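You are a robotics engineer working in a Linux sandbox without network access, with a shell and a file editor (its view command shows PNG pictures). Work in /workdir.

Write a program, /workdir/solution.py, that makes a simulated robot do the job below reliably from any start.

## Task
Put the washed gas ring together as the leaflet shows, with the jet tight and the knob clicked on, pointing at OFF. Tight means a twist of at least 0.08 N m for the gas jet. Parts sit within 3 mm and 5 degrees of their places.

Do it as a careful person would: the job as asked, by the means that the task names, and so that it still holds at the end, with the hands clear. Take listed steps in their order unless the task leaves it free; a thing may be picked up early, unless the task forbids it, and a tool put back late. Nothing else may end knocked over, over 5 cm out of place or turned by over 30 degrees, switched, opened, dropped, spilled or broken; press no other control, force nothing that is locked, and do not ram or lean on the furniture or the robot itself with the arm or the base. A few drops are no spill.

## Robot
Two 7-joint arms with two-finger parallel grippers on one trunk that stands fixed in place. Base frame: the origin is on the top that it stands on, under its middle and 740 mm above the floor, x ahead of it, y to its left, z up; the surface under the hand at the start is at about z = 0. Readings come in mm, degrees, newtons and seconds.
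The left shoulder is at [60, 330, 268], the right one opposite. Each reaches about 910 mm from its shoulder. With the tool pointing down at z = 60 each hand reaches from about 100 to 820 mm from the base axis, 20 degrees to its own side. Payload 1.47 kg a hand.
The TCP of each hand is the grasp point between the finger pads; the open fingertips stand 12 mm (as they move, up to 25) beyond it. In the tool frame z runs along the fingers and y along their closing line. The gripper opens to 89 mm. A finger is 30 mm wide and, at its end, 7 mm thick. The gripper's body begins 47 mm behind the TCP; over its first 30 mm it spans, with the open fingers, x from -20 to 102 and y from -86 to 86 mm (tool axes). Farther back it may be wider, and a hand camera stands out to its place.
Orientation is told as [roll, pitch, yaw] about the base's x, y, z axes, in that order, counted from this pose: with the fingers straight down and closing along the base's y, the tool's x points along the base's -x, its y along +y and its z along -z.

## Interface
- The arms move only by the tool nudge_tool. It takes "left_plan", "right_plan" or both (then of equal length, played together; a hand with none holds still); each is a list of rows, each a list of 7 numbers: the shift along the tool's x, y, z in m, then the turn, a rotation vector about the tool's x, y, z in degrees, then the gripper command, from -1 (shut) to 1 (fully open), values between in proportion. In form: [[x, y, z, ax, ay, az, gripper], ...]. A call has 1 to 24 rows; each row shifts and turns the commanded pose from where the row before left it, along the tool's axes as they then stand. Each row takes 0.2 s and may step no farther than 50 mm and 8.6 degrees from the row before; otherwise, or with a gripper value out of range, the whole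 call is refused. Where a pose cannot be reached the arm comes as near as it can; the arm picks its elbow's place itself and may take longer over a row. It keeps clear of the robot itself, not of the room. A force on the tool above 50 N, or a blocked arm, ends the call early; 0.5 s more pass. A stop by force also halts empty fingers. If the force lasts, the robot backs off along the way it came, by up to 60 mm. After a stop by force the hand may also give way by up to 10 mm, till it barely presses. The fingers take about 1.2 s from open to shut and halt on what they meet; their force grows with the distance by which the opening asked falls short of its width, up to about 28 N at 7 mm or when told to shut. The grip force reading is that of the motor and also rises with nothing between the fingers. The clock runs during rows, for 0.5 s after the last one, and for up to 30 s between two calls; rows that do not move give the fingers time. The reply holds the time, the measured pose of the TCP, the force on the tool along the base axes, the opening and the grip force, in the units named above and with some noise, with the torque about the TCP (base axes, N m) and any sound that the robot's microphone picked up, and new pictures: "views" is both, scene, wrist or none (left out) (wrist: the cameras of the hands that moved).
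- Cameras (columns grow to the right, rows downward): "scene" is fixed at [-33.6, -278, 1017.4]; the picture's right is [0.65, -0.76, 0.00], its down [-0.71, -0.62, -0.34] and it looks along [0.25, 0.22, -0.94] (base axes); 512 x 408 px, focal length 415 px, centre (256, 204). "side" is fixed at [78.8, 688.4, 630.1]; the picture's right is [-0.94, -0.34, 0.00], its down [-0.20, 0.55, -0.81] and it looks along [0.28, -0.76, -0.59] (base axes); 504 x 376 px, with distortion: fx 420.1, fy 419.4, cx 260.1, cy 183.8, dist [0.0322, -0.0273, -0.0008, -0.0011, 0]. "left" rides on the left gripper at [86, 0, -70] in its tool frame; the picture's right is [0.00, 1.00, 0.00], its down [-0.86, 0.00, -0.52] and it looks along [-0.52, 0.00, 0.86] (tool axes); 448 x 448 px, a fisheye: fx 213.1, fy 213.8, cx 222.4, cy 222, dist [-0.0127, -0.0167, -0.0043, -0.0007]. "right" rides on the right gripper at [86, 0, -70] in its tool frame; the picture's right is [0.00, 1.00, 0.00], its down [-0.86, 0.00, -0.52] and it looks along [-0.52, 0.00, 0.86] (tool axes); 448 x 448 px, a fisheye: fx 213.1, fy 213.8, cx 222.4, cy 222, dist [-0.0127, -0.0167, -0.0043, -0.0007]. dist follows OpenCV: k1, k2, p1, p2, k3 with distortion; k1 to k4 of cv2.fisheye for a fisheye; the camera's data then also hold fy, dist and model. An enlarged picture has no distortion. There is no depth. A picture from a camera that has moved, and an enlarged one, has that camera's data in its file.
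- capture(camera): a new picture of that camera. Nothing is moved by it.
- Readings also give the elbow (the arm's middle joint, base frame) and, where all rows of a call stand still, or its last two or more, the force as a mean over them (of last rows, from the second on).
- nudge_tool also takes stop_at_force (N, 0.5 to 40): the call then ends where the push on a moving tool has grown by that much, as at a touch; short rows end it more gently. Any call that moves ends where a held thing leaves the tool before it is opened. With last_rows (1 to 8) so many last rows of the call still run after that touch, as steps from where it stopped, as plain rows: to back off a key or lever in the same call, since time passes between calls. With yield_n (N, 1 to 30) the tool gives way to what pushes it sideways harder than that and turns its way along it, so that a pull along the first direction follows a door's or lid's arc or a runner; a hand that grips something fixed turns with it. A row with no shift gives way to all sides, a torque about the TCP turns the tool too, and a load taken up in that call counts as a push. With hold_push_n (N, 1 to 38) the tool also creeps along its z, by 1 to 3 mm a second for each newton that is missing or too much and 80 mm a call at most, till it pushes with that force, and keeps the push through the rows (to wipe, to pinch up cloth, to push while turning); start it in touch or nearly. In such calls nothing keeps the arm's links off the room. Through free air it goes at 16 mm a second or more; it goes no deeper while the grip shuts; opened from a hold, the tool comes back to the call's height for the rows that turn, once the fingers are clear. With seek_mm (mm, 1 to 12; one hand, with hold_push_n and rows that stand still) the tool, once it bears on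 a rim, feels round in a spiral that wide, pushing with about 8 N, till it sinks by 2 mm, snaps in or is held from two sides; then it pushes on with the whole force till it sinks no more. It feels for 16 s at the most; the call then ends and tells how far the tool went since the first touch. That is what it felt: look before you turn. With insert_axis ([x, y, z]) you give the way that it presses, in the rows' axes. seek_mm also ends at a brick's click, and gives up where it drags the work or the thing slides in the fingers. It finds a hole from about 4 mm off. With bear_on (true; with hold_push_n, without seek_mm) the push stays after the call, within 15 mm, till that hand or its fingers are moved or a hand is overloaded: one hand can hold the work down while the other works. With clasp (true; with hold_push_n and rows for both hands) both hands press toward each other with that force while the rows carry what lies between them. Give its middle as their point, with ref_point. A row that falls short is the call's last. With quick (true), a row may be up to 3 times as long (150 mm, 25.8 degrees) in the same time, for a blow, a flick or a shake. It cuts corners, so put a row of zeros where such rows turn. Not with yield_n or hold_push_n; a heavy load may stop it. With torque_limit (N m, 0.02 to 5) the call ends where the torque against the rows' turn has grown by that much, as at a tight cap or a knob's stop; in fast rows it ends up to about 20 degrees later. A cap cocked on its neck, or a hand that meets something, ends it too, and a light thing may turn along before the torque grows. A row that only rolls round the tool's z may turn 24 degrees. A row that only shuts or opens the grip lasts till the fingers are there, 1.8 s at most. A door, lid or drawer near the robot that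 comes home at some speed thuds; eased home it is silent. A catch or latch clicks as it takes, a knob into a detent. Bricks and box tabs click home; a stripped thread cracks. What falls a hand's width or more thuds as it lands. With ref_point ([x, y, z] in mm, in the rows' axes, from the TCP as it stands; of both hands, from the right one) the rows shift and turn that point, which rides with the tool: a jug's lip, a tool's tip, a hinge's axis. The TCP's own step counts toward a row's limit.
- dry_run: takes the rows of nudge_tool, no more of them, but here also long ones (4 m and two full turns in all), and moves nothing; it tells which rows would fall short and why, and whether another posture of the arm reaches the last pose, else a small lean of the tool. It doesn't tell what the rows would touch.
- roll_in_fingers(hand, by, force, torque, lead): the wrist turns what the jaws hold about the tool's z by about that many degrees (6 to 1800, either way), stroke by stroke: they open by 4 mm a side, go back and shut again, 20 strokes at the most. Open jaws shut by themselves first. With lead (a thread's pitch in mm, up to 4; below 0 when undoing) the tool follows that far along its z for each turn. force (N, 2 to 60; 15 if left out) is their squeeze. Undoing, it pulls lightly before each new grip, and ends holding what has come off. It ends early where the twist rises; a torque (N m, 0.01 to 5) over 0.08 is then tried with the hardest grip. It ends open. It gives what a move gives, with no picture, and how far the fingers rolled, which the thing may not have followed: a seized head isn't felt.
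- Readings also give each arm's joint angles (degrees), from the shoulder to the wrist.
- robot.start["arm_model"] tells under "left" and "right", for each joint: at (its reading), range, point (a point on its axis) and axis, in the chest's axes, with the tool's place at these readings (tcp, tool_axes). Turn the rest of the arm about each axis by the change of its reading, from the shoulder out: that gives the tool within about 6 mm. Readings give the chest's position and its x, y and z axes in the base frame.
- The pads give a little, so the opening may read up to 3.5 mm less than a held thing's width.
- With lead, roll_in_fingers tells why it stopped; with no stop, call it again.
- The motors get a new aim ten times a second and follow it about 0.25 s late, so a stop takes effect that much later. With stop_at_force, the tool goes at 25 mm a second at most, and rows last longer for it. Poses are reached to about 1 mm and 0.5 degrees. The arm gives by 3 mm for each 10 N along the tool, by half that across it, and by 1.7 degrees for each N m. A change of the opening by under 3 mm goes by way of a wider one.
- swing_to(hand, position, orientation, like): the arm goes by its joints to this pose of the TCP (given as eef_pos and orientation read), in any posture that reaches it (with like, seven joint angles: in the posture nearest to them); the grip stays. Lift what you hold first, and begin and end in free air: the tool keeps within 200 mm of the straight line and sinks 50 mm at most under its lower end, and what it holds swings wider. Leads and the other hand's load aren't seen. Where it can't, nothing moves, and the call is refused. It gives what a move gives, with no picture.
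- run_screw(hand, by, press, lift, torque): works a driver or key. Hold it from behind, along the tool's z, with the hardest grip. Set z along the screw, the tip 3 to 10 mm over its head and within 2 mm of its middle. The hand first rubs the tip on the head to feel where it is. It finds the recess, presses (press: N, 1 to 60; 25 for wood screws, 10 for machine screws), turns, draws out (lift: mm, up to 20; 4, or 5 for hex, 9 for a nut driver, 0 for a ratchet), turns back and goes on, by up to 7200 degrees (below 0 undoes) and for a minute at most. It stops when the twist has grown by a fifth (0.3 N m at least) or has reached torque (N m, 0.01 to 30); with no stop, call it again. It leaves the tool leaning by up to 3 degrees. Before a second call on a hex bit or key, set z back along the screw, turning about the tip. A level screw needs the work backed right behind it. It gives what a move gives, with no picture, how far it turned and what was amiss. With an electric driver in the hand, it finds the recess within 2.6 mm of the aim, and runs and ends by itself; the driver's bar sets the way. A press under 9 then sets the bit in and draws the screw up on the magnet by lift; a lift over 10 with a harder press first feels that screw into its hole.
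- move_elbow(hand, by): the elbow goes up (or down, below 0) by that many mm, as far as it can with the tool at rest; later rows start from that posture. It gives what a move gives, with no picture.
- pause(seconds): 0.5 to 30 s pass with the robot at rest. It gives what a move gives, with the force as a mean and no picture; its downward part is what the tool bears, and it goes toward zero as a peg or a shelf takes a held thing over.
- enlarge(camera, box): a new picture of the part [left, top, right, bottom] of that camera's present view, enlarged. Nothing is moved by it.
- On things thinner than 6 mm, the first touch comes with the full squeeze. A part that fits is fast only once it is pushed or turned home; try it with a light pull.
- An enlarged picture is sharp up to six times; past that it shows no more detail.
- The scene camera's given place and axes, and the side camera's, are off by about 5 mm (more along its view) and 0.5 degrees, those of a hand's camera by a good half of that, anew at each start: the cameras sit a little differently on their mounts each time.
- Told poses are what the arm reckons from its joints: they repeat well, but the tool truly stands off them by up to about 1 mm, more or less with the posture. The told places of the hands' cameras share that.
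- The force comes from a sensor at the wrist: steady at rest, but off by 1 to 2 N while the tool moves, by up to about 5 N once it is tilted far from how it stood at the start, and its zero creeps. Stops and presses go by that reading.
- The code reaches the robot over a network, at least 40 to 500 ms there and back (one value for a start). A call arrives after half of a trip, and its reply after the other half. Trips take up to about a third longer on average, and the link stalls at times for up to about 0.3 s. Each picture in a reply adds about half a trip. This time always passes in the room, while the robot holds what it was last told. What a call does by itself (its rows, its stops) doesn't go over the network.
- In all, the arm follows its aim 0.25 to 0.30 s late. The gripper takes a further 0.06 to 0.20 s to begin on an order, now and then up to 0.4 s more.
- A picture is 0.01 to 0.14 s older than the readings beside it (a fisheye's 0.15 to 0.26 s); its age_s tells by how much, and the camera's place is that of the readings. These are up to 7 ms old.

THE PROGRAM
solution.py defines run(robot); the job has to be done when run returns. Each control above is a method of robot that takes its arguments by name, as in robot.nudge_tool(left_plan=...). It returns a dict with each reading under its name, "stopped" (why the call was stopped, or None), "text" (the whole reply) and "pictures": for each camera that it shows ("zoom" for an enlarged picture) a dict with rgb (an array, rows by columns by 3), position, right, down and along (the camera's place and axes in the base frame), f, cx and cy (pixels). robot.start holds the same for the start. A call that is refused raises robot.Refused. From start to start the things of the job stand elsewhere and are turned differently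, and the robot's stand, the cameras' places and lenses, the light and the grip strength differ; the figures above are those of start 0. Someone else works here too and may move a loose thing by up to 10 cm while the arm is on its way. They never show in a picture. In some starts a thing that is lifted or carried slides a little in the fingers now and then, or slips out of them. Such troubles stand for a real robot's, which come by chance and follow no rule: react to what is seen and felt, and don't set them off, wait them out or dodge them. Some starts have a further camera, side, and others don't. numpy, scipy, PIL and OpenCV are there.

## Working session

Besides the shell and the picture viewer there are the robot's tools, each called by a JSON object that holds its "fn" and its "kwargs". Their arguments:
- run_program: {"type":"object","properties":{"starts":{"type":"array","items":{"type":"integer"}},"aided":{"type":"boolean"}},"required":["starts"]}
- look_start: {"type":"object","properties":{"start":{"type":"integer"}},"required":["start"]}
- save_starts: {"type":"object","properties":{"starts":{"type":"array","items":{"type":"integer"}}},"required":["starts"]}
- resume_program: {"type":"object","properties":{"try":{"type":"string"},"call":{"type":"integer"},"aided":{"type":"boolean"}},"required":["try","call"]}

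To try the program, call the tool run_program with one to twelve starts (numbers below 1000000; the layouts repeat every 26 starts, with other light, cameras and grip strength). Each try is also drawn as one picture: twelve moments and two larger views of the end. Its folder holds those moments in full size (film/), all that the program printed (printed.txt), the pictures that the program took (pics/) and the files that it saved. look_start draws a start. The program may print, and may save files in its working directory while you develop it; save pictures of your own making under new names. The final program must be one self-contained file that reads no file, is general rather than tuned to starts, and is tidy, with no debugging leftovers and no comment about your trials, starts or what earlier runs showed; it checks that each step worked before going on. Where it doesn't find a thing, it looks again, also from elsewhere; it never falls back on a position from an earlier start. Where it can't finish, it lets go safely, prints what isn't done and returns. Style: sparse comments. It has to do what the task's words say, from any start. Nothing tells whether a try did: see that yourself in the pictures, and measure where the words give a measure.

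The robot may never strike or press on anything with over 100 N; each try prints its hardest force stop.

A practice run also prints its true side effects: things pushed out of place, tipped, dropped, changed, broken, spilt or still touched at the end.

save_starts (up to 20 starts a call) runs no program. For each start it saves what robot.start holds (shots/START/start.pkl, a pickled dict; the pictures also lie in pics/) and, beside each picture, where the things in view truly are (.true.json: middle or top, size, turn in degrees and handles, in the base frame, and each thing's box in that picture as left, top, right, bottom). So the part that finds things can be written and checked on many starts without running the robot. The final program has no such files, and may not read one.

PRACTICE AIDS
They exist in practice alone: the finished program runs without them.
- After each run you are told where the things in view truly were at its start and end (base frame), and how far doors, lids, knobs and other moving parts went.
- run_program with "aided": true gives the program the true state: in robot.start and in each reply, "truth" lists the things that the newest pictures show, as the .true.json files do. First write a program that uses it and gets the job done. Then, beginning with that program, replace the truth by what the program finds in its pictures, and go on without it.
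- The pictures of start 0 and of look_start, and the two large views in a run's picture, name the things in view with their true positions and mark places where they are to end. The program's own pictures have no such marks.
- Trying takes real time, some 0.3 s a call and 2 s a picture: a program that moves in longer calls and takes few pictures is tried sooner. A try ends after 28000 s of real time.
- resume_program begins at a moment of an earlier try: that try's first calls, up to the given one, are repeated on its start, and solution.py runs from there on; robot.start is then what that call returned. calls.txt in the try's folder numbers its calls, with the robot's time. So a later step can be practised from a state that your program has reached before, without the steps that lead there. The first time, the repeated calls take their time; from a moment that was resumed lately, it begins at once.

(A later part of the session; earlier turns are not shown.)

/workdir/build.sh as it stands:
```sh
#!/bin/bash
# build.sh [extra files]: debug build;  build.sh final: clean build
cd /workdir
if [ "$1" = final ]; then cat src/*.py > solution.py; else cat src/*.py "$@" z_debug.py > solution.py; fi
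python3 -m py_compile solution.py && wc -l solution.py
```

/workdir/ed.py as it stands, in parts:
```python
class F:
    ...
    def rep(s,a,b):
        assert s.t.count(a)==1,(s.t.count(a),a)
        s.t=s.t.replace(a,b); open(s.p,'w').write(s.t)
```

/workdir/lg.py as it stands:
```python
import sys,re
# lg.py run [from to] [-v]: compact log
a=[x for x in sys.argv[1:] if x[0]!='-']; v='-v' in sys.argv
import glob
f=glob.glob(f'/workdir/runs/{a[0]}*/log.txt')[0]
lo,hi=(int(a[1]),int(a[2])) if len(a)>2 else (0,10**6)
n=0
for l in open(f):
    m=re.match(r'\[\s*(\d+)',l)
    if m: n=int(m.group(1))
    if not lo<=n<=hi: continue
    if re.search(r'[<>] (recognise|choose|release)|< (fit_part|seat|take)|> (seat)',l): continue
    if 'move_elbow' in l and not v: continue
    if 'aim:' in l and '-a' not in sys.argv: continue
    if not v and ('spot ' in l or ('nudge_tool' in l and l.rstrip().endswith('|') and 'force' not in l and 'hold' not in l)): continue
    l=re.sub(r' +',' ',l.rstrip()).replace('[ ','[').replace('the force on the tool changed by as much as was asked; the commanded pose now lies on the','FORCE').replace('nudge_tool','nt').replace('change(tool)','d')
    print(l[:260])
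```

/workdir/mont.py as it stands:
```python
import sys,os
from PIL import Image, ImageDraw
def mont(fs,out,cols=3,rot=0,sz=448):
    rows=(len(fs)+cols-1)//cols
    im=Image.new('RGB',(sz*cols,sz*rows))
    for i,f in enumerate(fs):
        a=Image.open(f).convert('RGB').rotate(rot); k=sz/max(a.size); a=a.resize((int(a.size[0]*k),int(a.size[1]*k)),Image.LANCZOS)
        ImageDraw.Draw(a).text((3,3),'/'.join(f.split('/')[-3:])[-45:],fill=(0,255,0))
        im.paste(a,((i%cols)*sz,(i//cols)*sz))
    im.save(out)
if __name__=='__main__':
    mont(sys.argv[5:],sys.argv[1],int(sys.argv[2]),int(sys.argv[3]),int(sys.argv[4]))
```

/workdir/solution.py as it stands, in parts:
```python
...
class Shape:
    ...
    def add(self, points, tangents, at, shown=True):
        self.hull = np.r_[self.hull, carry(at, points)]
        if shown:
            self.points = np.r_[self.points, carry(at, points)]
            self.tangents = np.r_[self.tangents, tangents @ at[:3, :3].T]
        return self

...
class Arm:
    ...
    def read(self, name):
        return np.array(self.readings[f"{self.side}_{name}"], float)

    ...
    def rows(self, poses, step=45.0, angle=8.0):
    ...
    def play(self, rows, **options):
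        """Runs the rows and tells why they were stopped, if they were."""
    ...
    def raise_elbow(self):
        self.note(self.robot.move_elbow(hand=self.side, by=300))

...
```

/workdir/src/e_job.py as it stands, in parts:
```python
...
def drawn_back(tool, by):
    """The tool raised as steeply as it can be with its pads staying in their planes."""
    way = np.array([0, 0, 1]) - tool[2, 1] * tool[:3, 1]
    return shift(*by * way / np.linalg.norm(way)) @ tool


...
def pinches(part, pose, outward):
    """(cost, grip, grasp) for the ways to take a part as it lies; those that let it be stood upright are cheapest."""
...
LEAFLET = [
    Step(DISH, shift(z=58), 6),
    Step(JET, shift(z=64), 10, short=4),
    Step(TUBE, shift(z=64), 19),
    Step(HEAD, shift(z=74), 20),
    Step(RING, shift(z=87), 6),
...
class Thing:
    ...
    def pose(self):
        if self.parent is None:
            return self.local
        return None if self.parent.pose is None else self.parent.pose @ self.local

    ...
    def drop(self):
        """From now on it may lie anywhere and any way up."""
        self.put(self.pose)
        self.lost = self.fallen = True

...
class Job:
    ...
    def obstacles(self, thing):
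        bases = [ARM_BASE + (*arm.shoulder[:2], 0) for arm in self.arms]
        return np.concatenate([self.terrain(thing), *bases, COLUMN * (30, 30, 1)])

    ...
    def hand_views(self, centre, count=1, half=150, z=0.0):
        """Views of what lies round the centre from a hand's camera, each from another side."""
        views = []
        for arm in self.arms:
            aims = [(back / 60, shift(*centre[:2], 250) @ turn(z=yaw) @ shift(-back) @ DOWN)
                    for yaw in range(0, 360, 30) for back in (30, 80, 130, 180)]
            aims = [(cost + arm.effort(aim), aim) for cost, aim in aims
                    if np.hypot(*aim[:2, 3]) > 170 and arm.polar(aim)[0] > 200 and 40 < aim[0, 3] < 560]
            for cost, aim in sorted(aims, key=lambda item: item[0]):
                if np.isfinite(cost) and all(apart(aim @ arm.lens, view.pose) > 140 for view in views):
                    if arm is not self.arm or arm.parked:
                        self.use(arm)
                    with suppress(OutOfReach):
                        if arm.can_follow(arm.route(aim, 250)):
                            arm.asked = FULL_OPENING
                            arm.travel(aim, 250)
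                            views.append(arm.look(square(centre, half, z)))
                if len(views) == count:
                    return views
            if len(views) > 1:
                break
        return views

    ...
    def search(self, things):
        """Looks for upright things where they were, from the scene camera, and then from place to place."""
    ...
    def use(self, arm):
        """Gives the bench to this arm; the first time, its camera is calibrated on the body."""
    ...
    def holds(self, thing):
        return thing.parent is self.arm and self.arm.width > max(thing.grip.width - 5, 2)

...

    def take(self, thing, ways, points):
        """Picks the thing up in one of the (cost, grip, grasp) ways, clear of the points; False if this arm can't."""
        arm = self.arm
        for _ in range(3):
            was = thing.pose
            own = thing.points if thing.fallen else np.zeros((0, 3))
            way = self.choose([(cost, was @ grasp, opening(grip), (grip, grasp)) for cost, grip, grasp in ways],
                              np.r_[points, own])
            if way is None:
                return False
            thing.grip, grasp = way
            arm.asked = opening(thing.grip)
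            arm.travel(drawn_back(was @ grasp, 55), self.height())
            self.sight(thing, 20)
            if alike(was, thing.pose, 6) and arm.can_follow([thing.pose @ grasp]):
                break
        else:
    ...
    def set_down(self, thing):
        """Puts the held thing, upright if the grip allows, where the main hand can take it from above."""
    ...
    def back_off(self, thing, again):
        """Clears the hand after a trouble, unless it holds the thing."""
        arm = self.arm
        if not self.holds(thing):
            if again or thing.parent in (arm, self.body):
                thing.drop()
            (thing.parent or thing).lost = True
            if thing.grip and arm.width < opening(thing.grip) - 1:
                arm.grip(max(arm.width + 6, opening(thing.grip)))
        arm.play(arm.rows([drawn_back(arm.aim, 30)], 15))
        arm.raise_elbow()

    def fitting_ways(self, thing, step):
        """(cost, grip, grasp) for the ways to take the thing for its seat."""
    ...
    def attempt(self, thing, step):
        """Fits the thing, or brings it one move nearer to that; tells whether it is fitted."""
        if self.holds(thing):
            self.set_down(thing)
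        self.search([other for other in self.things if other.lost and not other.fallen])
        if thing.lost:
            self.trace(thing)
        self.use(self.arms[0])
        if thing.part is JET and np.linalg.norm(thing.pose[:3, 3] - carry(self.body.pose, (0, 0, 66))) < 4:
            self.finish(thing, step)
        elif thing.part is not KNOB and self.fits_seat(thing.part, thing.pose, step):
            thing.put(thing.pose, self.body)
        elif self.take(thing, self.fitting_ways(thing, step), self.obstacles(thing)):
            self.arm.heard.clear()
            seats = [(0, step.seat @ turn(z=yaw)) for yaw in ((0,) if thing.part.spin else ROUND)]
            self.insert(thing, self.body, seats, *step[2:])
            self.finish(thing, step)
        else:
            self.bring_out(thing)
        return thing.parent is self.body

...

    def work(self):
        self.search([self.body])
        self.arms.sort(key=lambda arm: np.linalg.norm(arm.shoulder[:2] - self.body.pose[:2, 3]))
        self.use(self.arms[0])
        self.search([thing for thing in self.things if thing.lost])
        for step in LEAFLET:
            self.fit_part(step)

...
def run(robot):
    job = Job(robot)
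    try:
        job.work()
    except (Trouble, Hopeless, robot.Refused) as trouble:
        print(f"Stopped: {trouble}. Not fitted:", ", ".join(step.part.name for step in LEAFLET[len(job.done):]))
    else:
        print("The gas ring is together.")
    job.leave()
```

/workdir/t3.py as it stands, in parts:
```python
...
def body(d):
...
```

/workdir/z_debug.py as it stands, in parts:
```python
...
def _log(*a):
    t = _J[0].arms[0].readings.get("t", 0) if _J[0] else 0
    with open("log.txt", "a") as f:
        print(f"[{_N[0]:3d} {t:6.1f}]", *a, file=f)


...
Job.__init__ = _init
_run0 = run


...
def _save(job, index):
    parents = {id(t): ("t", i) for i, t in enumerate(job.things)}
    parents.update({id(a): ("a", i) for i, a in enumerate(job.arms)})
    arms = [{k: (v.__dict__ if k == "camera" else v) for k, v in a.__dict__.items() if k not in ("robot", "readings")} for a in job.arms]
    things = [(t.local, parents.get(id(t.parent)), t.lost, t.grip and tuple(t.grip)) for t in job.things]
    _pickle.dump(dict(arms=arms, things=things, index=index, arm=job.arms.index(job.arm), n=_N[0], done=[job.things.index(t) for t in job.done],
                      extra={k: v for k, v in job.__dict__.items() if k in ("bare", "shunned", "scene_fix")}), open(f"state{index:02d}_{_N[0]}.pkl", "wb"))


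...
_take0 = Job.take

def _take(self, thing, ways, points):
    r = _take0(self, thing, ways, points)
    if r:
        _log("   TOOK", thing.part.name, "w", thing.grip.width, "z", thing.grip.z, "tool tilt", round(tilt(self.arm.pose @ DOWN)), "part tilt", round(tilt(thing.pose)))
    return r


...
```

```bash
cd /workdir && python3 lg.py 032_start165 205 280 | cut -c1-260
```

```text
[205 427.8] FIT is_seated flame ring score 0.76 n 289 d [0.72 0.1 0.71 -0.07 0.26 -0.02] in body [0.72 -0.1 86.29 0.07 -0.27 -59.87]
[205 427.8] < is_seated flame ring[411.99 -175.17 87. -0. 0. -59.9 ] = .
[205 427.8] < finish flame ring[411.99 -175.17 87. -0. 0. -59.9 ] = None
[205 427.8] > fit_part ring cover
[205 427.8] > search .
[205 427.8] < search = None
[206 429.2] > take ring cover[234.67 -365.59 0. -0. -0. -0. ] . .
[209 434.3] FIT sight ring cover score 0.59 n 376 d [-3.44 -0.38 0.01 0. 0. -0.01] in body [-176.89 -187.02 -0. -0. -0. 0.02]
[209 434.3] FIT sight ring cover score 0.59 n 376 d [-1.21 -0.38 0.01 0. 0. -0.01] in body [-176.89 -187.02 -0. -0. -0. 0.02]
[212 436.4] FIT sight ring cover score 0.51 n 353 d [-0.44 -0.1 0. 0. 0. -0. ] in body [-176.79 -186.58 -0. -0. -0. 0.02]
[214 437.9] nt r 6 {'stop_at_force': 8} [277.8 -361.9 28.9] [-0.3 -0.1 90. ] F [-0.4 0.1 0.7] T [-0.02 -0.07 0.01] w 32.4 E 558 |
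[217 442.5] FIT inspect_load ring cover score 0.71 n 329 d [-0.18 0.31 0.9 -0.01 -0.12 0.01] in body [-177.34 -186.59 9.32 0.12 -0.09 0.02]
[217 442.5] TOOK ring cover w 22.6 z 4.5 tool tilt 0 part tilt 0
[217 442.5] > insert ring cover[234.6 -361.72 9.32 0.12 -0.09 0. ] gas ring body[411.98 -175.17 -0. 0. 0. -0.01] . 5 0 5
[220 442.5] nt r 14 [405.8 -250.6 136.8] [-0.2 0. 109.8] F [-0.6 -0.6 0.4] T [0.05 -0.1 0. ] w 0.0 E 563 | stopped in row 10 (right hand): the held thing left the tool; the commanded pose is now the measured one
[220 446.8] ! TROUBLE in insert the right arm was stopped (stopped in row 10 (right hand): the held thing left the tool; the commanded pose is now the measured one)
[220 446.8] > back_off ring cover[365.26 -264.95 107.17 -0. 0.11 19.8 ] False
[223 450.5] < back_off ring cover[365.26 -264.95 107.17 -0. 0.11 19.8 ] = None
[223 450.5] > search .
[223 450.5] < search = None
[223 450.5] > trace ring cover[365.26 -264.95 107.17 -0. 0.11 19.8 ]
[223 450.5] > make_out ring cover[365.26 -264.95 107.17 -0. 0.11 19.8 ] [365.26 -264.95 107.17 -0. 0.11 19.8 ]
[223 450.5] > hand_views [365.28 -264.95 113.67] 3 84.25974111577824 113.67312156537366
[232 462.2] < hand_views = .
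[232 462.2] SURVEY ring cover [365.28 -264.95 113.67] 30 3 29s best [(3.9, [386.0, -301.0, 81.0]), (3.3, [396.0, -293.0, 93.0])] truth []
[232 462.2] settle []
[232 462.2] < make_out ring cover[365.26 -264.95 107.17 -0. 0.11 19.8 ] = False
[232 462.2] > hand_views [365.28 -264.95 0. ] 3 150 0.0
[241 491.1] < hand_views = .
[241 491.1] SURVEY ring cover [365.28 -264.95 0. ] 200 3 38s best [(17.0, [346.0, -341.0, 9.0]), (15.0, [346.0, -343.0, 7.0])] truth []
[241 491.1] > make_out ring cover[365.26 -264.95 107.17 -0. 0.11 19.8 ] [345.83 -340.91 2.4 0. 0. 6. ]
[241 491.1] > hand_views [345.84 -340.91 8.9 ] 3 84.25974111577824 8.9
[251 518.8] < hand_views = .
[251 518.8] SURVEY ring cover [345.84 -340.91 8.9 ] 30 3 38s best [(19.1, [346.0, -344.0, 6.0]), (16.5, [346.0, -344.0, 8.0])] truth []
[251 518.8] settle [(0, [345.0, -342.0, 7.0]), (0, [345.0, -342.0, 7.0]), (179, [345.0, -342.0, 9.0])]
[251 518.8] < make_out ring cover[344.88 -342.2 0. 0. 0. -5.71] = True
[251 518.8] < trace ring cover[344.88 -342.2 0. 0. 0. -5.71] = None
[252 534.9] > take ring cover[344.88 -342.2 0. 0. 0. -5.71] . .
[252 534.9] > bring_out ring cover[344.88 -342.2 0. 0. 0. -5.71]
[253 536.1] > take ring cover[344.88 -342.2 0. 0. 0. -5.71] . .
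[256 549.8] FIT sight ring cover score 0.61 n 365 d [-0.43 -0.08 -0.12 0. 0. -0.01] in body [-66.97 -166.6 -0. -0. -0. -5.69]
[256 549.8] FIT sight ring cover score 0.61 n 365 d [-1.51 -0.03 -0.41 0. 0. -0.01] in body [-66.97 -166.61 -0. -0. -0. -5.69]
[259 552.1] FIT sight ring cover score 0.56 n 314 d [-0.05 0.1 -0.01 0. 0. -0.01] in body [-67.06 -166.55 -0. -0. -0. -5.67]
[261 553.8] nt r 5 {'stop_at_force': 8} [301.7 -329.3 34.3] [0.2 15.1 87.5] F [-0.4 -0.1 0.1] T [0.01 -0.06 0.04] w 34.0 E 563 |
[264 558.1] FIT inspect_load ring cover score 0.17 n 303 d [-1.22 -2.79 -1.11 -0.31 -0.58 -0.09] in body [-65.84 -166.16 8.51 0.38 0.52 -5.73]
[264 558.1] SLID ring cover [0. 0. 0.] 0 False
[264 558.1] ! TROUBLE in take the ring cover sits badly in the fingers
[264 558.1] ! TROUBLE in bring_out the ring cover sits badly in the fingers
[264 558.1] > back_off ring cover[343.25 -342.66 7.79 -0.2 0.19 -5.74] False
[265 558.1] nt r 2 [301.6 -328.5 69.2] [-0.4 15. 87.4] F [-0.2 0.4 0.2] T [-0.05 -0.04 0.03] w 0.0 E 553 | stopped in row 2 (right hand): the held thing left the tool; the commanded pose is now the measured one
[266 569.4] < back_off ring cover[344.81 -340.44 34.88 0.2 -0.67 -5.61] = None
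[266 569.4] > search .
[266 569.4] < search = None
[267 570.4] > take ring cover[344.81 -340.44 34.88 0.2 -0.67 -5.61] . .
[270 573.9] FIT sight ring cover score 0.16 n 338 d [0.74 3.42 0.22 -0. -0. 0. ] in body [-0.95 -214.94 84.73 15.31 -5.4 -38.41]
[270 573.9] ! TROUBLE in take the ring cover is not where it was
[270 573.9] > back_off ring cover[414.19 -391.5 84.99 15.3 -5.4 -38.42] False
[272 576.6] < back_off ring cover[413.29 -391.3 114.19 15.3 -5.4 -38.42] = None
[272 576.6] > set_down ring cover[413.29 -391.3 114.19 15.3 -5.4 -38.42]
[276 582.9] FIT inspect_load ring cover score 0.09 n 336 d [1.57 -2.43 0.59 0.47 -0.14 0.13] in body [-29.03 241.27 9.56 0.31 -0.73 19.8 ]
[276 582.9] SLID ring cover [0. 0. 0.] 0 False
[276 582.9] > lower ring cover[380.12 66.7 9.72 0.06 -0.28 19.79] .
[277 582.9] nt r 14 {'stop_at_force': 5} [335.2 59.7 30.8] [0. 15.2 112.9] F [-0.4 0.2 0.1] T [-0.03 -0.05 0.04] w 32.9 E 503 |
[279 593.2] < lower ring cover[379.32 67.2 -3.78 0.06 -0.28 19.79] = None
[279 593.2] < set_down ring cover[379.32 67.2 -3.78 0.06 -0.28 19.79] = None
[279 593.2] > search .
[279 593.2] < search = None
[279 593.2] > trace ring cover[379.32 67.2 -3.78 0.06 -0.28 19.79]
[279 593.2] > hand_views [379.3 67.19 0. ] 3 150 0.0
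```

```bash
cd /workdir && ls runs/032_start165 | grep -E "f2[56]|f5[0-6]" ; ls runs/032_start165/pics | sed -n 1,200p | tr '\n' ' ' | cut -c1-1500; python3 mont.py /tmp/m.png 3 0 500 runs/032_start165/f256_sight_cover.jpg runs/032_start165/f259_sight_cover.jpg runs/032_start165/f264_inspect_load_cover.jpg; python3 lg.py 032_start165 504 575 | cut -c1-220
```

```text
f256_sight_cover.jpg
f256_sight_cover.pkl
f259_sight_cover.jpg
f259_sight_cover.pkl
f264_inspect_load_cover.jpg
f264_inspect_load_cover.pkl
f509_sight_cover.jpg
f509_sight_cover.pkl
f512_sight_cover.jpg
f512_sight_cover.pkl
f517_inspect_load_cover.jpg
f517_inspect_load_cover.pkl
f546_sight_cover.jpg
f546_sight_cover.pkl
f549_sight_cover.jpg
f549_sight_cover.pkl
f555_inspect_load_cover.jpg
f555_inspect_load_cover.pkl
f559_inspect_load_cover.jpg
f559_inspect_load_cover.pkl
000_left.json 000_left.png 000_right.json 000_right.png 000_scene.json 000_scene.png 000_side.json 000_side.png 008_scene.json 008_scene.png 013_zoom.json 013_zoom.png 016_zoom.json 016_zoom.png 018_zoom.json 018_zoom.png 021_zoom.json 021_zoom.png 023_zoom.json 023_zoom.png 030_scene.json 030_scene.png 031_zoom.json 031_zoom.png 032_zoom.json 032_zoom.png 033_zoom.json 033_zoom.png 034_zoom.json 034_zoom.png 035_zoom.json 035_zoom.png 036_zoom.json 036_zoom.png 043_zoom.json 043_zoom.png 047_zoom.json 047_zoom.png 050_zoom.json 050_zoom.png 054_zoom.json 054_zoom.png 057_zoom.json 057_zoom.png 061_zoom.json 061_zoom.png 065_zoom.json 065_zoom.png 068_zoom.json 068_zoom.png 076_zoom.json 076_zoom.png 079_zoom.json 079_zoom.png 084_zoom.json 084_zoom.png 087_zoom.json 087_zoom.png 093_zoom.json 093_zoom.png 098_zoom.json 098_zoom.png 099_zoom.json 099_zoom.png 106_zoom.json 106_zoom.png 110_zoom.json 110_zoom.png 114_zoom.json 114_zoom.png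 119_zoom.json 119_zoom.png 124_zoom.json 124_zoom.png 125_zoom.json 125_zoom.png 135_zoom.json 135_zoom.png 140_zoom.json 140_zoom.png 143_zoom.json 143_zoom.png 149_zoom.json 149_zoom.png 154_zoom.json 154_zoom.png 162_zoom.json 162_zoom.png 165_zoom.json 165_zoom.png 170_zoom.json 170_zoom.png 175_zoom.json 175_zoom.png 176_zoom.json 176_zoom.png 183_zoom.json 183_zoom.png 187_zoom.json 187_zoom.png 191_zoom.json 191_zoom.png 196_zoom.json 196_zoom.png 200_zoom.json 200_zoom.png 201_zoom.json 201_zoom.png 209_zoom.json 209_zoom.png 213_zoo
[504 1125.6] < hand_views = .
[504 1125.6] SURVEY ring cover [346.24 -334. 6.5 ] 30 3 21s best [(17.4, [346.0, -334.0, 9.0]), (15.3, [346.0, -334.0, 9.0])] truth []
[504 1125.6] settle [(0, [345.0, -334.0, 7.0]), (0, [345.0, -334.0, 7.0])]
[504 1125.6] < make_out ring cover[345.37 -333.76 0. 0. 0. -2.76] = True
[504 1125.6] < trace ring cover[345.37 -333.76 0. 0. 0. -2.76] = None
[505 1138.3] > take ring cover[345.37 -333.76 0. 0. 0. -2.76] . .
[505 1138.3] > bring_out ring cover[345.37 -333.76 0. 0. 0. -2.76]
[506 1139.5] > take ring cover[345.37 -333.76 0. 0. 0. -2.76] . .
[509 1151.2] FIT sight ring cover score 0.62 n 195 d [0.52 0.27 -0.14 -0. 0. -0.01] in body [-66.3 -158.08 -0. -0. -0. -2.74]
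[509 1151.2] FIT sight ring cover score 0.62 n 195 d [-0.54 0.28 0.14 -0. 0. -0.01] in body [-66.31 -158.05 -0. -0. -0. -2.74]
[512 1153.4] FIT sight ring cover score 0.69 n 30 d [-0.08 0.21 0.02 -0. -0. -0. ] in body [-66.09 -158.13 -0. -0. -0. -2.74]
[514 1155.0] nt r 6 {'stop_at_force': 8} [302.7 -322.5 32.6] [0.1 -15. -90.7] F [0.3 -0.5 0.3] T [0.1 0.05 0.01] w 34.0 E 564 |
[517 1159.3] FIT inspect_load ring cover score 0.39 n 63 d [0.11 -0.85 0.2 1.51 -0.08 -0.41] in body [-67.86 -157.19 8.21 -0.37 1.57 -2.15]
[517 1159.3] SLID ring cover [-1.26 -1.34 -4.15] 7 True
[517 1159.3] TOOK ring cover w 21.5 z 8.5 tool tilt 16 part tilt 8
[517 1159.3] > set_down ring cover[343.67 -333.75 4.29 -7.34 1.8 -2.29]
[520 1159.3] nt r 21 [304.3 -323.1 91.2] [1. -15. -91.] F [1.1 -0.3 1.8] T [0.14 0.13 -0.02] w 0.0 E 546 | stopped in row 3 (right hand): the held thing left the tool; the commanded pose is now the measured one
[520 1163.0] ! TROUBLE in set_down the right arm was stopped (stopped in row 3 (right hand): the held thing left the tool; the commanded pose is now the measured one)
[520 1163.0] ! TROUBLE in bring_out the right arm was stopped (stopped in row 3 (right hand): the held thing left the tool; the commanded pose is now the measured one)
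[520 1163.0] > back_off ring cover[346.27 -332.17 54.08 -6.85 1. -1.82] False
[523 1166.7] < back_off ring cover[346.27 -332.17 54.08 -6.85 1. -1.82] = None
[523 1166.7] > search .
[523 1166.7] < search = None
[523 1166.7] > trace ring cover[346.27 -332.17 54.08 -6.85 1. -1.82]
[523 1166.7] > hand_views [346.4 -331.39 0. ] 3 150 0.0
[532 1179.2] < hand_views = .
[532 1179.2] SURVEY ring cover [346.4 -331.39 0. ] 200 3 20s best [(17.4, [346.0, -331.0, 9.0]), (15.2, [346.0, -331.0, 11.0])] truth []
[532 1179.2] > make_out ring cover[346.27 -332.17 54.08 -6.85 1. -1.82] [346.39 -331.39 2.4 0. 0. 0. ]
[532 1179.2] > hand_views [346.4 -331.39 8.9 ] 3 84.25974111577824 8.9
[541 1201.3] < hand_views = .
[541 1201.3] SURVEY ring cover [346.4 -331.39 8.9 ] 30 3 23s best [(17.3, [349.0, -331.0, 11.0]), (15.0, [346.0, -331.0, 9.0])] truth []
[541 1201.3] settle [(4, [347.0, -330.0, 9.0]), (4, [347.0, -330.0, 9.0])]
[541 1201.3] < make_out ring cover[347.26 -330.65 2.55 -3.8 -0.16 0.71] = True
[541 1201.3] < trace ring cover[347.26 -330.65 2.55 -3.8 -0.16 0.71] = None
[542 1216.0] > take ring cover[347.26 -330.65 2.55 -3.8 -0.16 0.71] . .
[542 1216.0] > bring_out ring cover[347.26 -330.65 2.55 -3.8 -0.16 0.71]
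[543 1217.1] > take ring cover[347.26 -330.65 2.55 -3.8 -0.16 0.71] . .
[546 1231.7] FIT sight ring cover score 0.70 n 184 d [0.11 0.45 0.56 0.17 0.09 -0.03] in body [-64.24 -155.58 1.99 -3.69 0. 0.72]
[549 1233.7] FIT sight ring cover score 0.65 n 58 d [-0.09 0.01 -0.15 -0.08 -0.39 0.02] in body [-64.24 -155.63 2.16 -4.09 -0.04 0.72]
[551 1235.2] nt r 8 {'stop_at_force': 8} [305.5 -314.6 32. ] [0.6 -15.5 -96.3] F [-0.2 -0.4 0.9] T [0.12 -0.02 0.02] w 34.0 E 565 |
[555 1241.3] FIT inspect_load ring cover score 0.26 n 61 d [-1.79 -0.83 -0.61 0.37 -1.68 -0.08] in body [-63.89 -156.62 14.03 -5.43 0.41 0.72]
[555 1241.3] SLID ring cover [-1.87 -2.69 -2.79] 10 True
[555 1241.3] TOOK ring cover w 21.5 z 8.5 tool tilt 15 part tilt 13
[555 1241.3] > set_down ring cover[347.22 -333. 10.19 -13.18 1.76 0.59]
[559 1251.3] FIT inspect_load ring cover score 0.31 n 326 d [-1.06 -2.1 0.59 0.77 -1.31 -0.05] in body [-34.7 240.45 11.55 -1.23 0.39 19.82]
[559 1251.3] SLID ring cover [-0.24 0.44 -1.98] 7 True
[559 1251.3] > lower ring cover[378.92 67.23 10.18 -6.11 1.95 19.52] .
[560 1251.3] nt r 10 {'stop_at_force': 5} [339. 61.8 38.1] [1.5 -1.8 -77.8] F [-0.7 -0.7 1.8] T [0.12 -0.14 0. ] w 22.3 E 521 |
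[562 1258.9] < lower ring cover[380.16 67.34 0.5 -6.41 1.94 19.51] = None
[562 1258.9] < set_down ring cover[380.16 67.34 0.5 -6.41 1.94 19.51] = None
[562 1258.9] < bring_out ring cover[380.16 67.34 0.5 -6.41 1.94 19.51] = None
[562 1258.9] > search .
[562 1258.9] < search = None
[562 1258.9] > trace ring cover[380.16 67.34 0.5 -6.41 1.94 19.51]
[562 1258.9] > make_out ring cover[380.16 67.34 0.5 -6.41 1.94 19.51] [380.16 67.34 0.5 -6.41 1.94 19.51]
[562 1258.9] > hand_views [380.26 68.09 6.95] 3 84.25974111577824 6.954012323824508
[572 1274.2] < hand_views = .
[572 1274.2] SURVEY ring cover [380.26 68.09 6.95] 30 3 15s best [(22.3, [380.0, 70.0, 9.0]), (19.8, [380.0, 68.0, 7.0])] truth []
[572 1274.2] settle [(0, [381.0, 69.0, 7.0]), (0, [381.0, 69.0, 7.0])]
[572 1274.2] < make_out ring cover[380.96 69.21 0. 0. 0. 20.22] = True
[572 1274.2] < trace ring cover[380.96 69.21 0. 0. 0. 20.22] = None
[573 1283.6] > take ring cover[380.96 69.21 0. 0. 0. 20.22] . .
```

View /tmp/m.png

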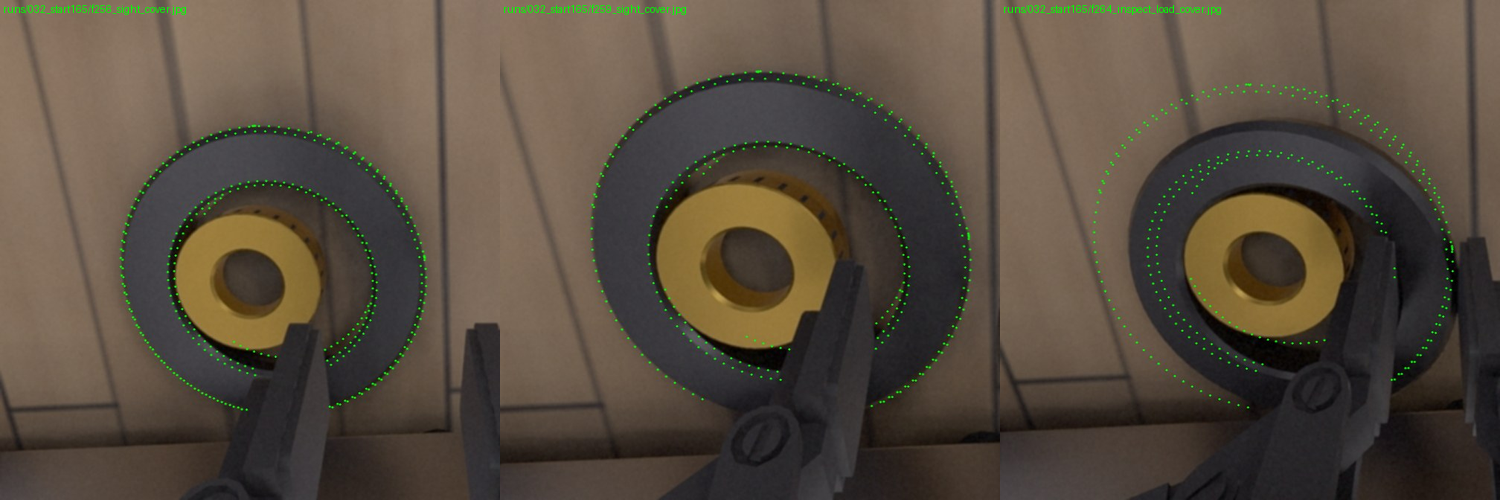

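```bash
cd /workdir && for d in runs/032_start* runs/030_start*; do echo "== $d: $(grep -B30 -A6 '> click_on' $d/log.txt | grep -E 'heard|hold_push|click_on' | sed -E 's/.*(nudge_tool . [0-9]+ \{[^}]*\}).*F (\[[^]]*\]).*\|/\1 \2/' | cut -c1-130 | tr '\n' ';')"; done | cut -c1-330; cat runs/03[02]_start*/log.txt | grep -oE "heard: .*" | sort | uniq -c; cat runs/03[02]_start*/log.txt | grep roll_in | sed -E 's/.*\|//' | sed -E 's/[0-9.]+/N/g' | sort | uniq -c
```

```text
== runs/032_start153: nudge_tool r 21 {'stop_at_force': 8} [-0.1 -0.2 -0.3] heard: snap stopped in row 20 (right hand): the force on the tool changed by;[499  901.7] > click_on;[499  901.7] < click_on = None;
== runs/032_start154: nudge_tool r 8 {'hold_push_n': 12, 'insert_axis': [-0.013582810869889399, 0.0008545544037980703, 0.9999073842039669], 'seek_mm': 3;[346  643.0] > click_on;[346  643.0] < click_on = None;
== runs/032_start155: nudge_tool r 21 {'stop_at_force': 8} [ 1.9 -0.1 -1.5] heard: snap stopped in row 18 (right hand): the force on the tool changed by;[418  677.8] > click_on;[418  677.8] < click_on = None;
== runs/032_start157: nudge_tool r 20 {'stop_at_force': 8} [ 0.3 -0.1  0.3] heard: snap stopped in row 19 (right hand): the force on the tool changed by;[396  687.1] > click_on;[396  687.1] < click_on = None;
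== runs/032_start158: nudge_tool r 20 {'stop_at_force': 8} [1.7 0.8 0.1] heard: snap stopped in row 19 (right hand): the force on the tool changed by as;[372  720.8] > click_on;[372  720.8] < click_on = None;
== runs/032_start163: nudge_tool r 20 {'stop_at_force': 8} [-1.  -0.8  0.3] heard: snap stopped in row 19 (right hand): the force on the tool changed by;[439  654.0] > click_on;[439  654.0] < click_on = None;
== runs/032_start164: nudge_tool r 20 {'stop_at_force': 8} [-0.1 -1.1  1.6] heard: snap stopped in row 19 (right hand): the force on the tool changed by;[389  779.0] > click_on;[389  779.0] < click_on = None;
== runs/032_start165: nudge_tool r 20 {'stop_at_force': 8} [-1.8  0.   1.8] heard: snap stopped in row 19 (right hand): the force on the tool changed by;[787 1579.0] > click_on;[787 1579.0] < click_on = None;
== runs/032_start166: nudge_tool r 20 {'stop_at_force': 8} [-0.1  0.2  0.2] heard: snap stopped in row 20 (right hand): the force on the tool changed by;[574  969.9] > click_on;[574  969.9] < click_on = None;
== runs/032_start167: nudge_tool r 8 {'hold_push_n': 12, 'insert_axis': [-0.012853507303081097, 0.0008604330627890264, 0.9999170200596266], 'seek_mm': 3;[364  677.0] > click_on;[364  677.0] < click_on = None;
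== runs/032_start169: nudge_tool r 21 {'stop_at_force': 8} [ 3.5 -0.2 -2.3] heard: snap stopped in row 18 (right hand): the force on the tool changed by;[389  667.9] > click_on;[389  667.9] < click_on = None;
== runs/032_start170: nudge_tool r 21 {'stop_at_force': 8} [1.  0.4 0.2] heard: snap stopped in row 20 (right hand): the force on the tool changed by as;[568 1066.4] > click_on;[568 1066.4] < click_on = None;
== runs/030_start130: nudge_tool r 20 {'stop_at_force': 8} [-0.1  0.9  0.1] heard: snap stopped in row 20 (right hand): the force on the tool changed by;[420  813.5] > click_on;[420  813.5] < click_on = None;
== runs/030_start133: nudge_tool r 20 {'stop_at_force': 8} [-1.3  1.5 -1.2] heard: snap stopped in row 17 (right hand): the force on the tool changed by;[371  629.2] > click_on;[371  629.2] < click_on = None;
== runs/030_start134: nudge_tool r 20 {'stop_at_force': 8} [ 0.2 -0.4  0.4] heard: snap stopped in row 20 (right hand): the force on the tool changed by;[596 1230.0] > click_on;[596 1230.0] < click_on = None;
== runs/030_start135: nudge_tool r 21 {'stop_at_force': 8} [-0.1 -0.2  0.6] heard: snap stopped in row 20 (right hand): the force on the tool changed by;[382  779.8] > click_on;[382  779.8] < click_on = None;
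== runs/030_start136: nudge_tool r 8 {'hold_push_n': 12, 'insert_axis': [-0.008499826549083898, -0.0014845338885741584, 0.999962773860984], 'seek_mm': 3;[445  760.5] > click_on;[445  760.5] < click_on = None;
== runs/030_start142: nudge_tool r 20 {'stop_at_force': 8} [-0.4  0.   0.7] heard: snap stopped in row 19 (right hand): the force on the tool changed by;[414  721.4] > click_on;[414  721.4] < click_on = None;
== runs/030_start147: nudge_tool r 8 {'hold_push_n': 12, 'insert_axis': [-0.007932141837227274, 0.004018881267506033, 0.9999604640780801], 'seek_mm': 3};[371  703.1] > click_on;[371  703.1] < click_on = None;
== runs/030_start148: 
== runs/030_start149: nudge_tool r 21 {'stop_at_force': 8} [-2.  -1.8  3.4] heard: snap stopped in row 19 (right hand): the force on the tool changed by;[423  684.8] > click_on;[423  684.8] < click_on = None;
== runs/030_start150: nudge_tool r 20 {'stop_at_force': 8} [ 2.8  1.8 -2.9] heard: snap stopped in row 18 (right hand): the force on the tool changed by;[407  798.4] > click_on;[407  798.4] < click_on = None;
== runs/030_start151: nudge_tool r 20 {'stop_at_force': 8} [-0.1  0.3  0.2] heard: snap stopped in row 20 (right hand): the force on the tool changed by;[403  817.9] > click_on;[403  817.9] < click_on = None;
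== runs/030_start152: nudge_tool r 20 {'stop_at_force': 8} [-0.7  0.   0.5] heard: snap stopped in row 20 (right hand): the force on the tool changed by;[363  655.3] > click_on;[363  655.3] < click_on = None;
      1 heard: snap stopped in row 17 (right hand): the force on the tool changed by as much as was asked; the commanded pose now lies on the row's line, as far along as the tool got
      3 heard: snap stopped in row 18 (right hand): the force on the tool changed by as much as was asked; the commanded pose now lies on the row's line, as far along as the tool got
      7 heard: snap stopped in row 19 (right hand): the force on the tool changed by as much as was asked; the commanded pose now lies on the row's line, as far along as the tool got
      8 heard: snap stopped in row 20 (right hand): the force on the tool changed by as much as was asked; the commanded pose now lies on the row's line, as far along as the tool got
      3 heard: snap stopped in row 8 (right hand): it sank and bears again, or is held from two sides; the commanded pose is now the measured one
      1 heard: snap stops so far: 1, the hardest at 50 N stopped in row 8 (right hand): it sank and bears again, or is held from two sides; the commanded pose is now the measured one
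     24  fingers rolled: N strokes: N
     24  fingers rolled: N strokes: N stopped: the twist at the wrist rose to the torque asked for
```

```bash
cd /workdir && awk 'length > 120 {print FILENAME": "FNR": "length}' src/*.py; python3 -m pyflakes --version 2>&1 | head -1; python3 -m pycodestyle --version 2>&1 | head -1; cat ed.py
```

```text
src/e_job.py: 611: 123
python3.13: No module named pyflakes
python3.13: No module named pycodestyle
class F:
    def __init__(s,p): s.p=p; s.t=open(p).read()
    def rep(s,a,b):
        assert s.t.count(a)==1,(s.t.count(a),a)
        s.t=s.t.replace(a,b); open(s.p,'w').write(s.t)
```

```bash
cd /workdir && cp -r src src_old5 && cat > /tmp/e1.py <<'EOF'
from ed import F
f = F('src/e_job.py')
f.rep('''            self.use(arm)
            if self.take(thing, list(pinches(thing.part, thing.pose, thing.middle - arm.shoulder)), self.obstacles(thing)):
                return self.set_down(thing)
''', '''            self.use(arm)
            if self.take(thing, list(pinches(thing.part, thing.pose, thing.middle - arm.shoulder))):
                return self.set_down(thing)
''')
f.rep('''    def take(self, thing, ways, points):
        """Picks the thing up in one of the (cost, grip, grasp) ways, clear of the points; False if this arm can't."""
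''', '''    def take(self, thing, ways):
        """Picks the thing up in one of the (cost, grip, grasp) ways; False if this arm can't."""
''')
f.rep('''                              np.r_[points, own])
''', '''                              np.r_[self.obstacles(thing), own])
''')
f.rep('''self.take(thing, self.fitting_ways(thing, step), self.obstacles(thing)):''', '''self.take(thing, self.fitting_ways(thing, step)):''')
f.rep('''        arm.play(arm.rows([drawn_back(arm.aim, 30)], 15))
        arm.raise_elbow()
''', '''        arm.play(arm.rows([drawn_back(arm.aim, 30)], 15))
        arm.raise_elbow()
''')
f.rep('''        if self.holds(thing):
            self.set_down(thing)
        self.search([other''', '''        if self.holds(thing):
            self.set_down(thing)
        elif thing.parent is self.arm:
            thing.drop()
        self.search([other''')
f.rep('''    def work(self):
        self.search([self.body])
        self.arms.sort(key=lambda arm: np.linalg.norm(arm.shoulder[:2] - self.body.pose[:2, 3]))
        self.use(self.arms[0])
        self.search([thing for thing in self.things if thing.lost])
        for step in LEAFLET:
''', '''    def take_stock(self):
        """Finds the body, makes the arm that is nearer to it the main one, and finds the loose things."""
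        self.body.lost = True
        self.search([self.body])
        self.arms.sort(key=lambda arm: np.linalg.norm(arm.shoulder[:2] - self.body.pose[:2, 3]))
        self.use(self.arms[0])
        self.search([thing for thing in self.things if thing.lost])

    def work(self):
        try:
            self.take_stock()
        except Trouble:
            self.take_stock()
        for step in LEAFLET:
''')
f = F('z_debug.py')
f.rep('def _take(self, thing, ways, points):\n    r = _take0(self, thing, ways, points)', 'def _take(self, thing, ways):\n    r = _take0(self, thing, ways)')
f.rep('"shunned"', '"tried"')
EOF
PYTHONPATH=. python3 /tmp/e1.py && ./build.sh final && python3 - <<'EOF'
import ast, collections
src=open('/workdir/solution.py').read(); t=ast.parse(src)
defs=set(); uses=collections.Counter()
for n in ast.walk(t):
    if isinstance(n,(ast.FunctionDef,ast.ClassDef)): defs.add(n.name)
    elif isinstance(n,ast.Name):
        if isinstance(n.ctx,ast.Store): defs.add(n.id)
        else: uses[n.id]+=1
    elif isinstance(n,ast.Attribute):
        if isinstance(n.ctx,ast.Store): defs.add(n.attr)
        else: uses[n.attr]+=1
    elif isinstance(n,ast.alias): defs.add((n.asname or n.name).split('.')[0])
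print(sorted(d for d in defs if not uses[d]))
# unused locals / params per function
for n in ast.walk(t):
    if isinstance(n,ast.FunctionDef):
        loads={x.id for x in ast.walk(n) if isinstance(x,ast.Name) and isinstance(x.ctx,ast.Load)}
        stores={x.id for x in ast.walk(n) if isinstance(x,ast.Name) and isinstance(x.ctx,ast.Store)}|{a.arg for a in n.args.args}
        u=stores-loads-{'_','self'}
        if u: print(n.name,u)
EOF
```

```text
1609 solution.py
['_', 'run']
```

```bash
cd /workdir && grep -n "stops so far" runs/030_start136/log.txt | head -2 | cut -c1-400; n=$(grep "stops so far" runs/030_start136/log.txt | head -1 | sed -E 's/^\[ *([0-9]+).*/\1/'); python3 lg.py 030_start136 $((n-14)) $((n+6)) -v | grep -v "aim:" | cut -c1-250
```

```text
515:[226  416.0]    nudge_tool r 24  [ 294.3 -146.6   43.1] [   0.3  -13.8 -123.1] F [0.  0.4 0.2] T [-0.01  0.07 -0.03] w 0.0 E 541 | stops so far: 1, the hardest at 50 N stopped in row 24 (right hand): the force on the tool passed its limit at 50 N (the readings are from after the stop); the commanded pose is now the measured one
520:[227  424.3]    nudge_tool r 1  [ 294.2 -147.5   43.4] [   0.3  -13.8 -123.1] F [ 0.  -0.2 -0.2] T [ 0.03  0.02 -0.03] w 59.3 E 541 | stops so far: 1, the hardest at 50 N
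[212 394.9] move_elbow r 0 {'hand': 'right', 'by': 300} [370. -374.3 163.2] [0.1 0.2 -89.9] F [-0.1 -0.1 -0.2] T [0.01 0. -0.01] w 29.6 E 552 | right hand out of reach, approached as far as the arm can: row 1
[212 399.2] > take inner crown[187.59 -442.83 -0. 0. -0. 0. ] . .
[214 399.2] nt r 24 [188.4 -443.8 82.1] [-0.1 -14.9 138.3] F [0.2 0. -0.1] T [0. 0.04 0.02] w 59.7 E 513 |
[215 407.3] FIT sight inner crown score 0.79 n 269 d [-0.06 -0.85 0.02 -0. -0. -0.01] in body [-224.97 -66.9 -0.01 -0. -0. -0.25]
[215 407.3] FIT sight inner crown score 0.79 n 269 d [-0.81 -0.16 0.21 -0. -0. -0.01] in body [-224.97 -66.9 -0.01 -0. -0. -0.25]
[217 407.3] nt r 3 [190.1 -443. 45.2] [-0.1 -14.9 138.3] F [-0.2 -0.2 -0.3] T [0.03 -0.02 0.01] w 59.7 E 535 |
[218 409.1] FIT sight inner crown score 0.82 n 237 d [0.16 -0.05 -0.04 0. 0. 0. ] in body [-224.81 -66.97 -0.01 -0. -0. -0.25]
[219 409.1] nt r 2 [190.2 -443. 45.3] [-0.1 -14.9 138.3] F [0. -0.2 -0.1] T [0.02 0.01 0.02] w 59.7 E 535 |
[220 410.6] nt r 8 {'stop_at_force': 8} [189.5 -443.3 26.8] [-0.1 -14.9 138.3] F [0.1 -0.2 -0.2] T [0.03 0.03 0.02] w 59.7 E 548 |
[221 412.9] nt r 1 [189.5 -443.3 26.9] [0. -14.9 138.3] F [0.1 -0.4 -0.1] T [0.03 0.05 0.02] w 49.8 E 548 |
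[222 414.7] nt r 3 [189.9 -443.9 36.7] [0. -14.9 138.3] F [0.1 -0.2 -1.4] T [0.04 0.03 0.01] w 49.8 E 542 |
[223 416.0] FIT inspect_load inner crown score 0.79 n 236 d [-0.38 -0.2 0.31 -0.01 -0.2 0. ] in body [-224.61 -67.12 9.59 0.12 0.15 -0.25]
[223 416.0] TOOK inner crown w 50 z 8 tool tilt 15 part tilt 0
[223 416.0] > set_down inner crown[188.47 -442.38 9.59 0.12 0.15 0.01]
[226 416.0] nt r 24 [294.3 -146.6 43.1] [0.3 -13.8 -123.1] F [0. 0.4 0.2] T [-0.01 0.07 -0.03] w 0.0 E 541 | stops so far: 1, the hardest at 50 N stopped in row 24 (right hand): the force on the tool passed its limit at 50 N (the readings are from af
[226 424.3] ! TROUBLE in set_down the right arm was stopped (stopped in row 24 (right hand): the force on the tool passed its limit at 50 N (the readings are from after the stop); the commanded pose is now the measured one)
[226 424.3] ! TROUBLE in bring_out the right arm was stopped (stopped in row 24 (right hand): the force on the tool passed its limit at 50 N (the readings are from after the stop); the commanded pose is now the measured one)
[226 424.3] > back_off inner crown[293.41 -147.88 15.96 -0.2 -1.06 98.68] False
[227 424.3] nt r 1 [294.2 -147.5 43.4] [0.3 -13.8 -123.1] F [0. -0.2 -0.2] T [0.03 0.02 -0.03] w 59.3 E 541 | stops so far: 1, the hardest at 50 N
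[228 425.9] nt r 3 [294.4 -147.7 72.8] [0.4 -13.7 -123.1] F [0.1 0. -0.6] T [0. 0.05 -0.03] w 59.3 E 538 | stops so far: 1, the hardest at 50 N
[229 427.2] move_elbow r 0 {'hand': 'right', 'by': 300} [294.3 -147.7 72.6] [0.3 -13.8 -123.1] F [0.1 0.1 -0.5] T [-0.02 0.04 -0.03] w 59.3 E 555 | right hand out of reach, approached as far as the arm can: row 1 stops so far: 1, the hardest at 50 N
[229 428.4] < back_off inner crown[293.41 -147.88 15.96 -0.2 -1.06 98.68] = None
[229 428.4] > search .
[229 428.4] < search = None
[229 428.4] > trace inner crown[293.41 -147.88 15.96 -0.2 -1.06 98.68]
[229 428.4] > hand_views [293.3 -147.95 0. ] 3 150 0.0
[231 428.4] nt r 10 [308.2 -121.4 249.8] [0.1 -0.3 -120.3] F [0.1 -0.1 -0.4] T [0.02 0.03 -0.01] w 88.9 E 487 | stops so far: 1, the hardest at 50 N
```

```bash
cd /workdir && cat > /tmp/e2.py <<'EOF'
from ed import F
f = F('src/e_job.py')
f.rep('''    except (Trouble, Hopeless, robot.Refused) as trouble:
''', '''    except Exception as trouble:
''')
f = F('z_debug.py')
f.rep('''_run0 = run
''', '''_work0 = Job.work


def _work(self):
    try:
        _work0(self)
    except Exception:
        _log(_tb.format_exc())
        raise


Job.work = _work
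_run0 = run
''')
EOF
PYTHONPATH=. python3 /tmp/e2.py && ./build.sh
```

```text
1882 solution.py
```

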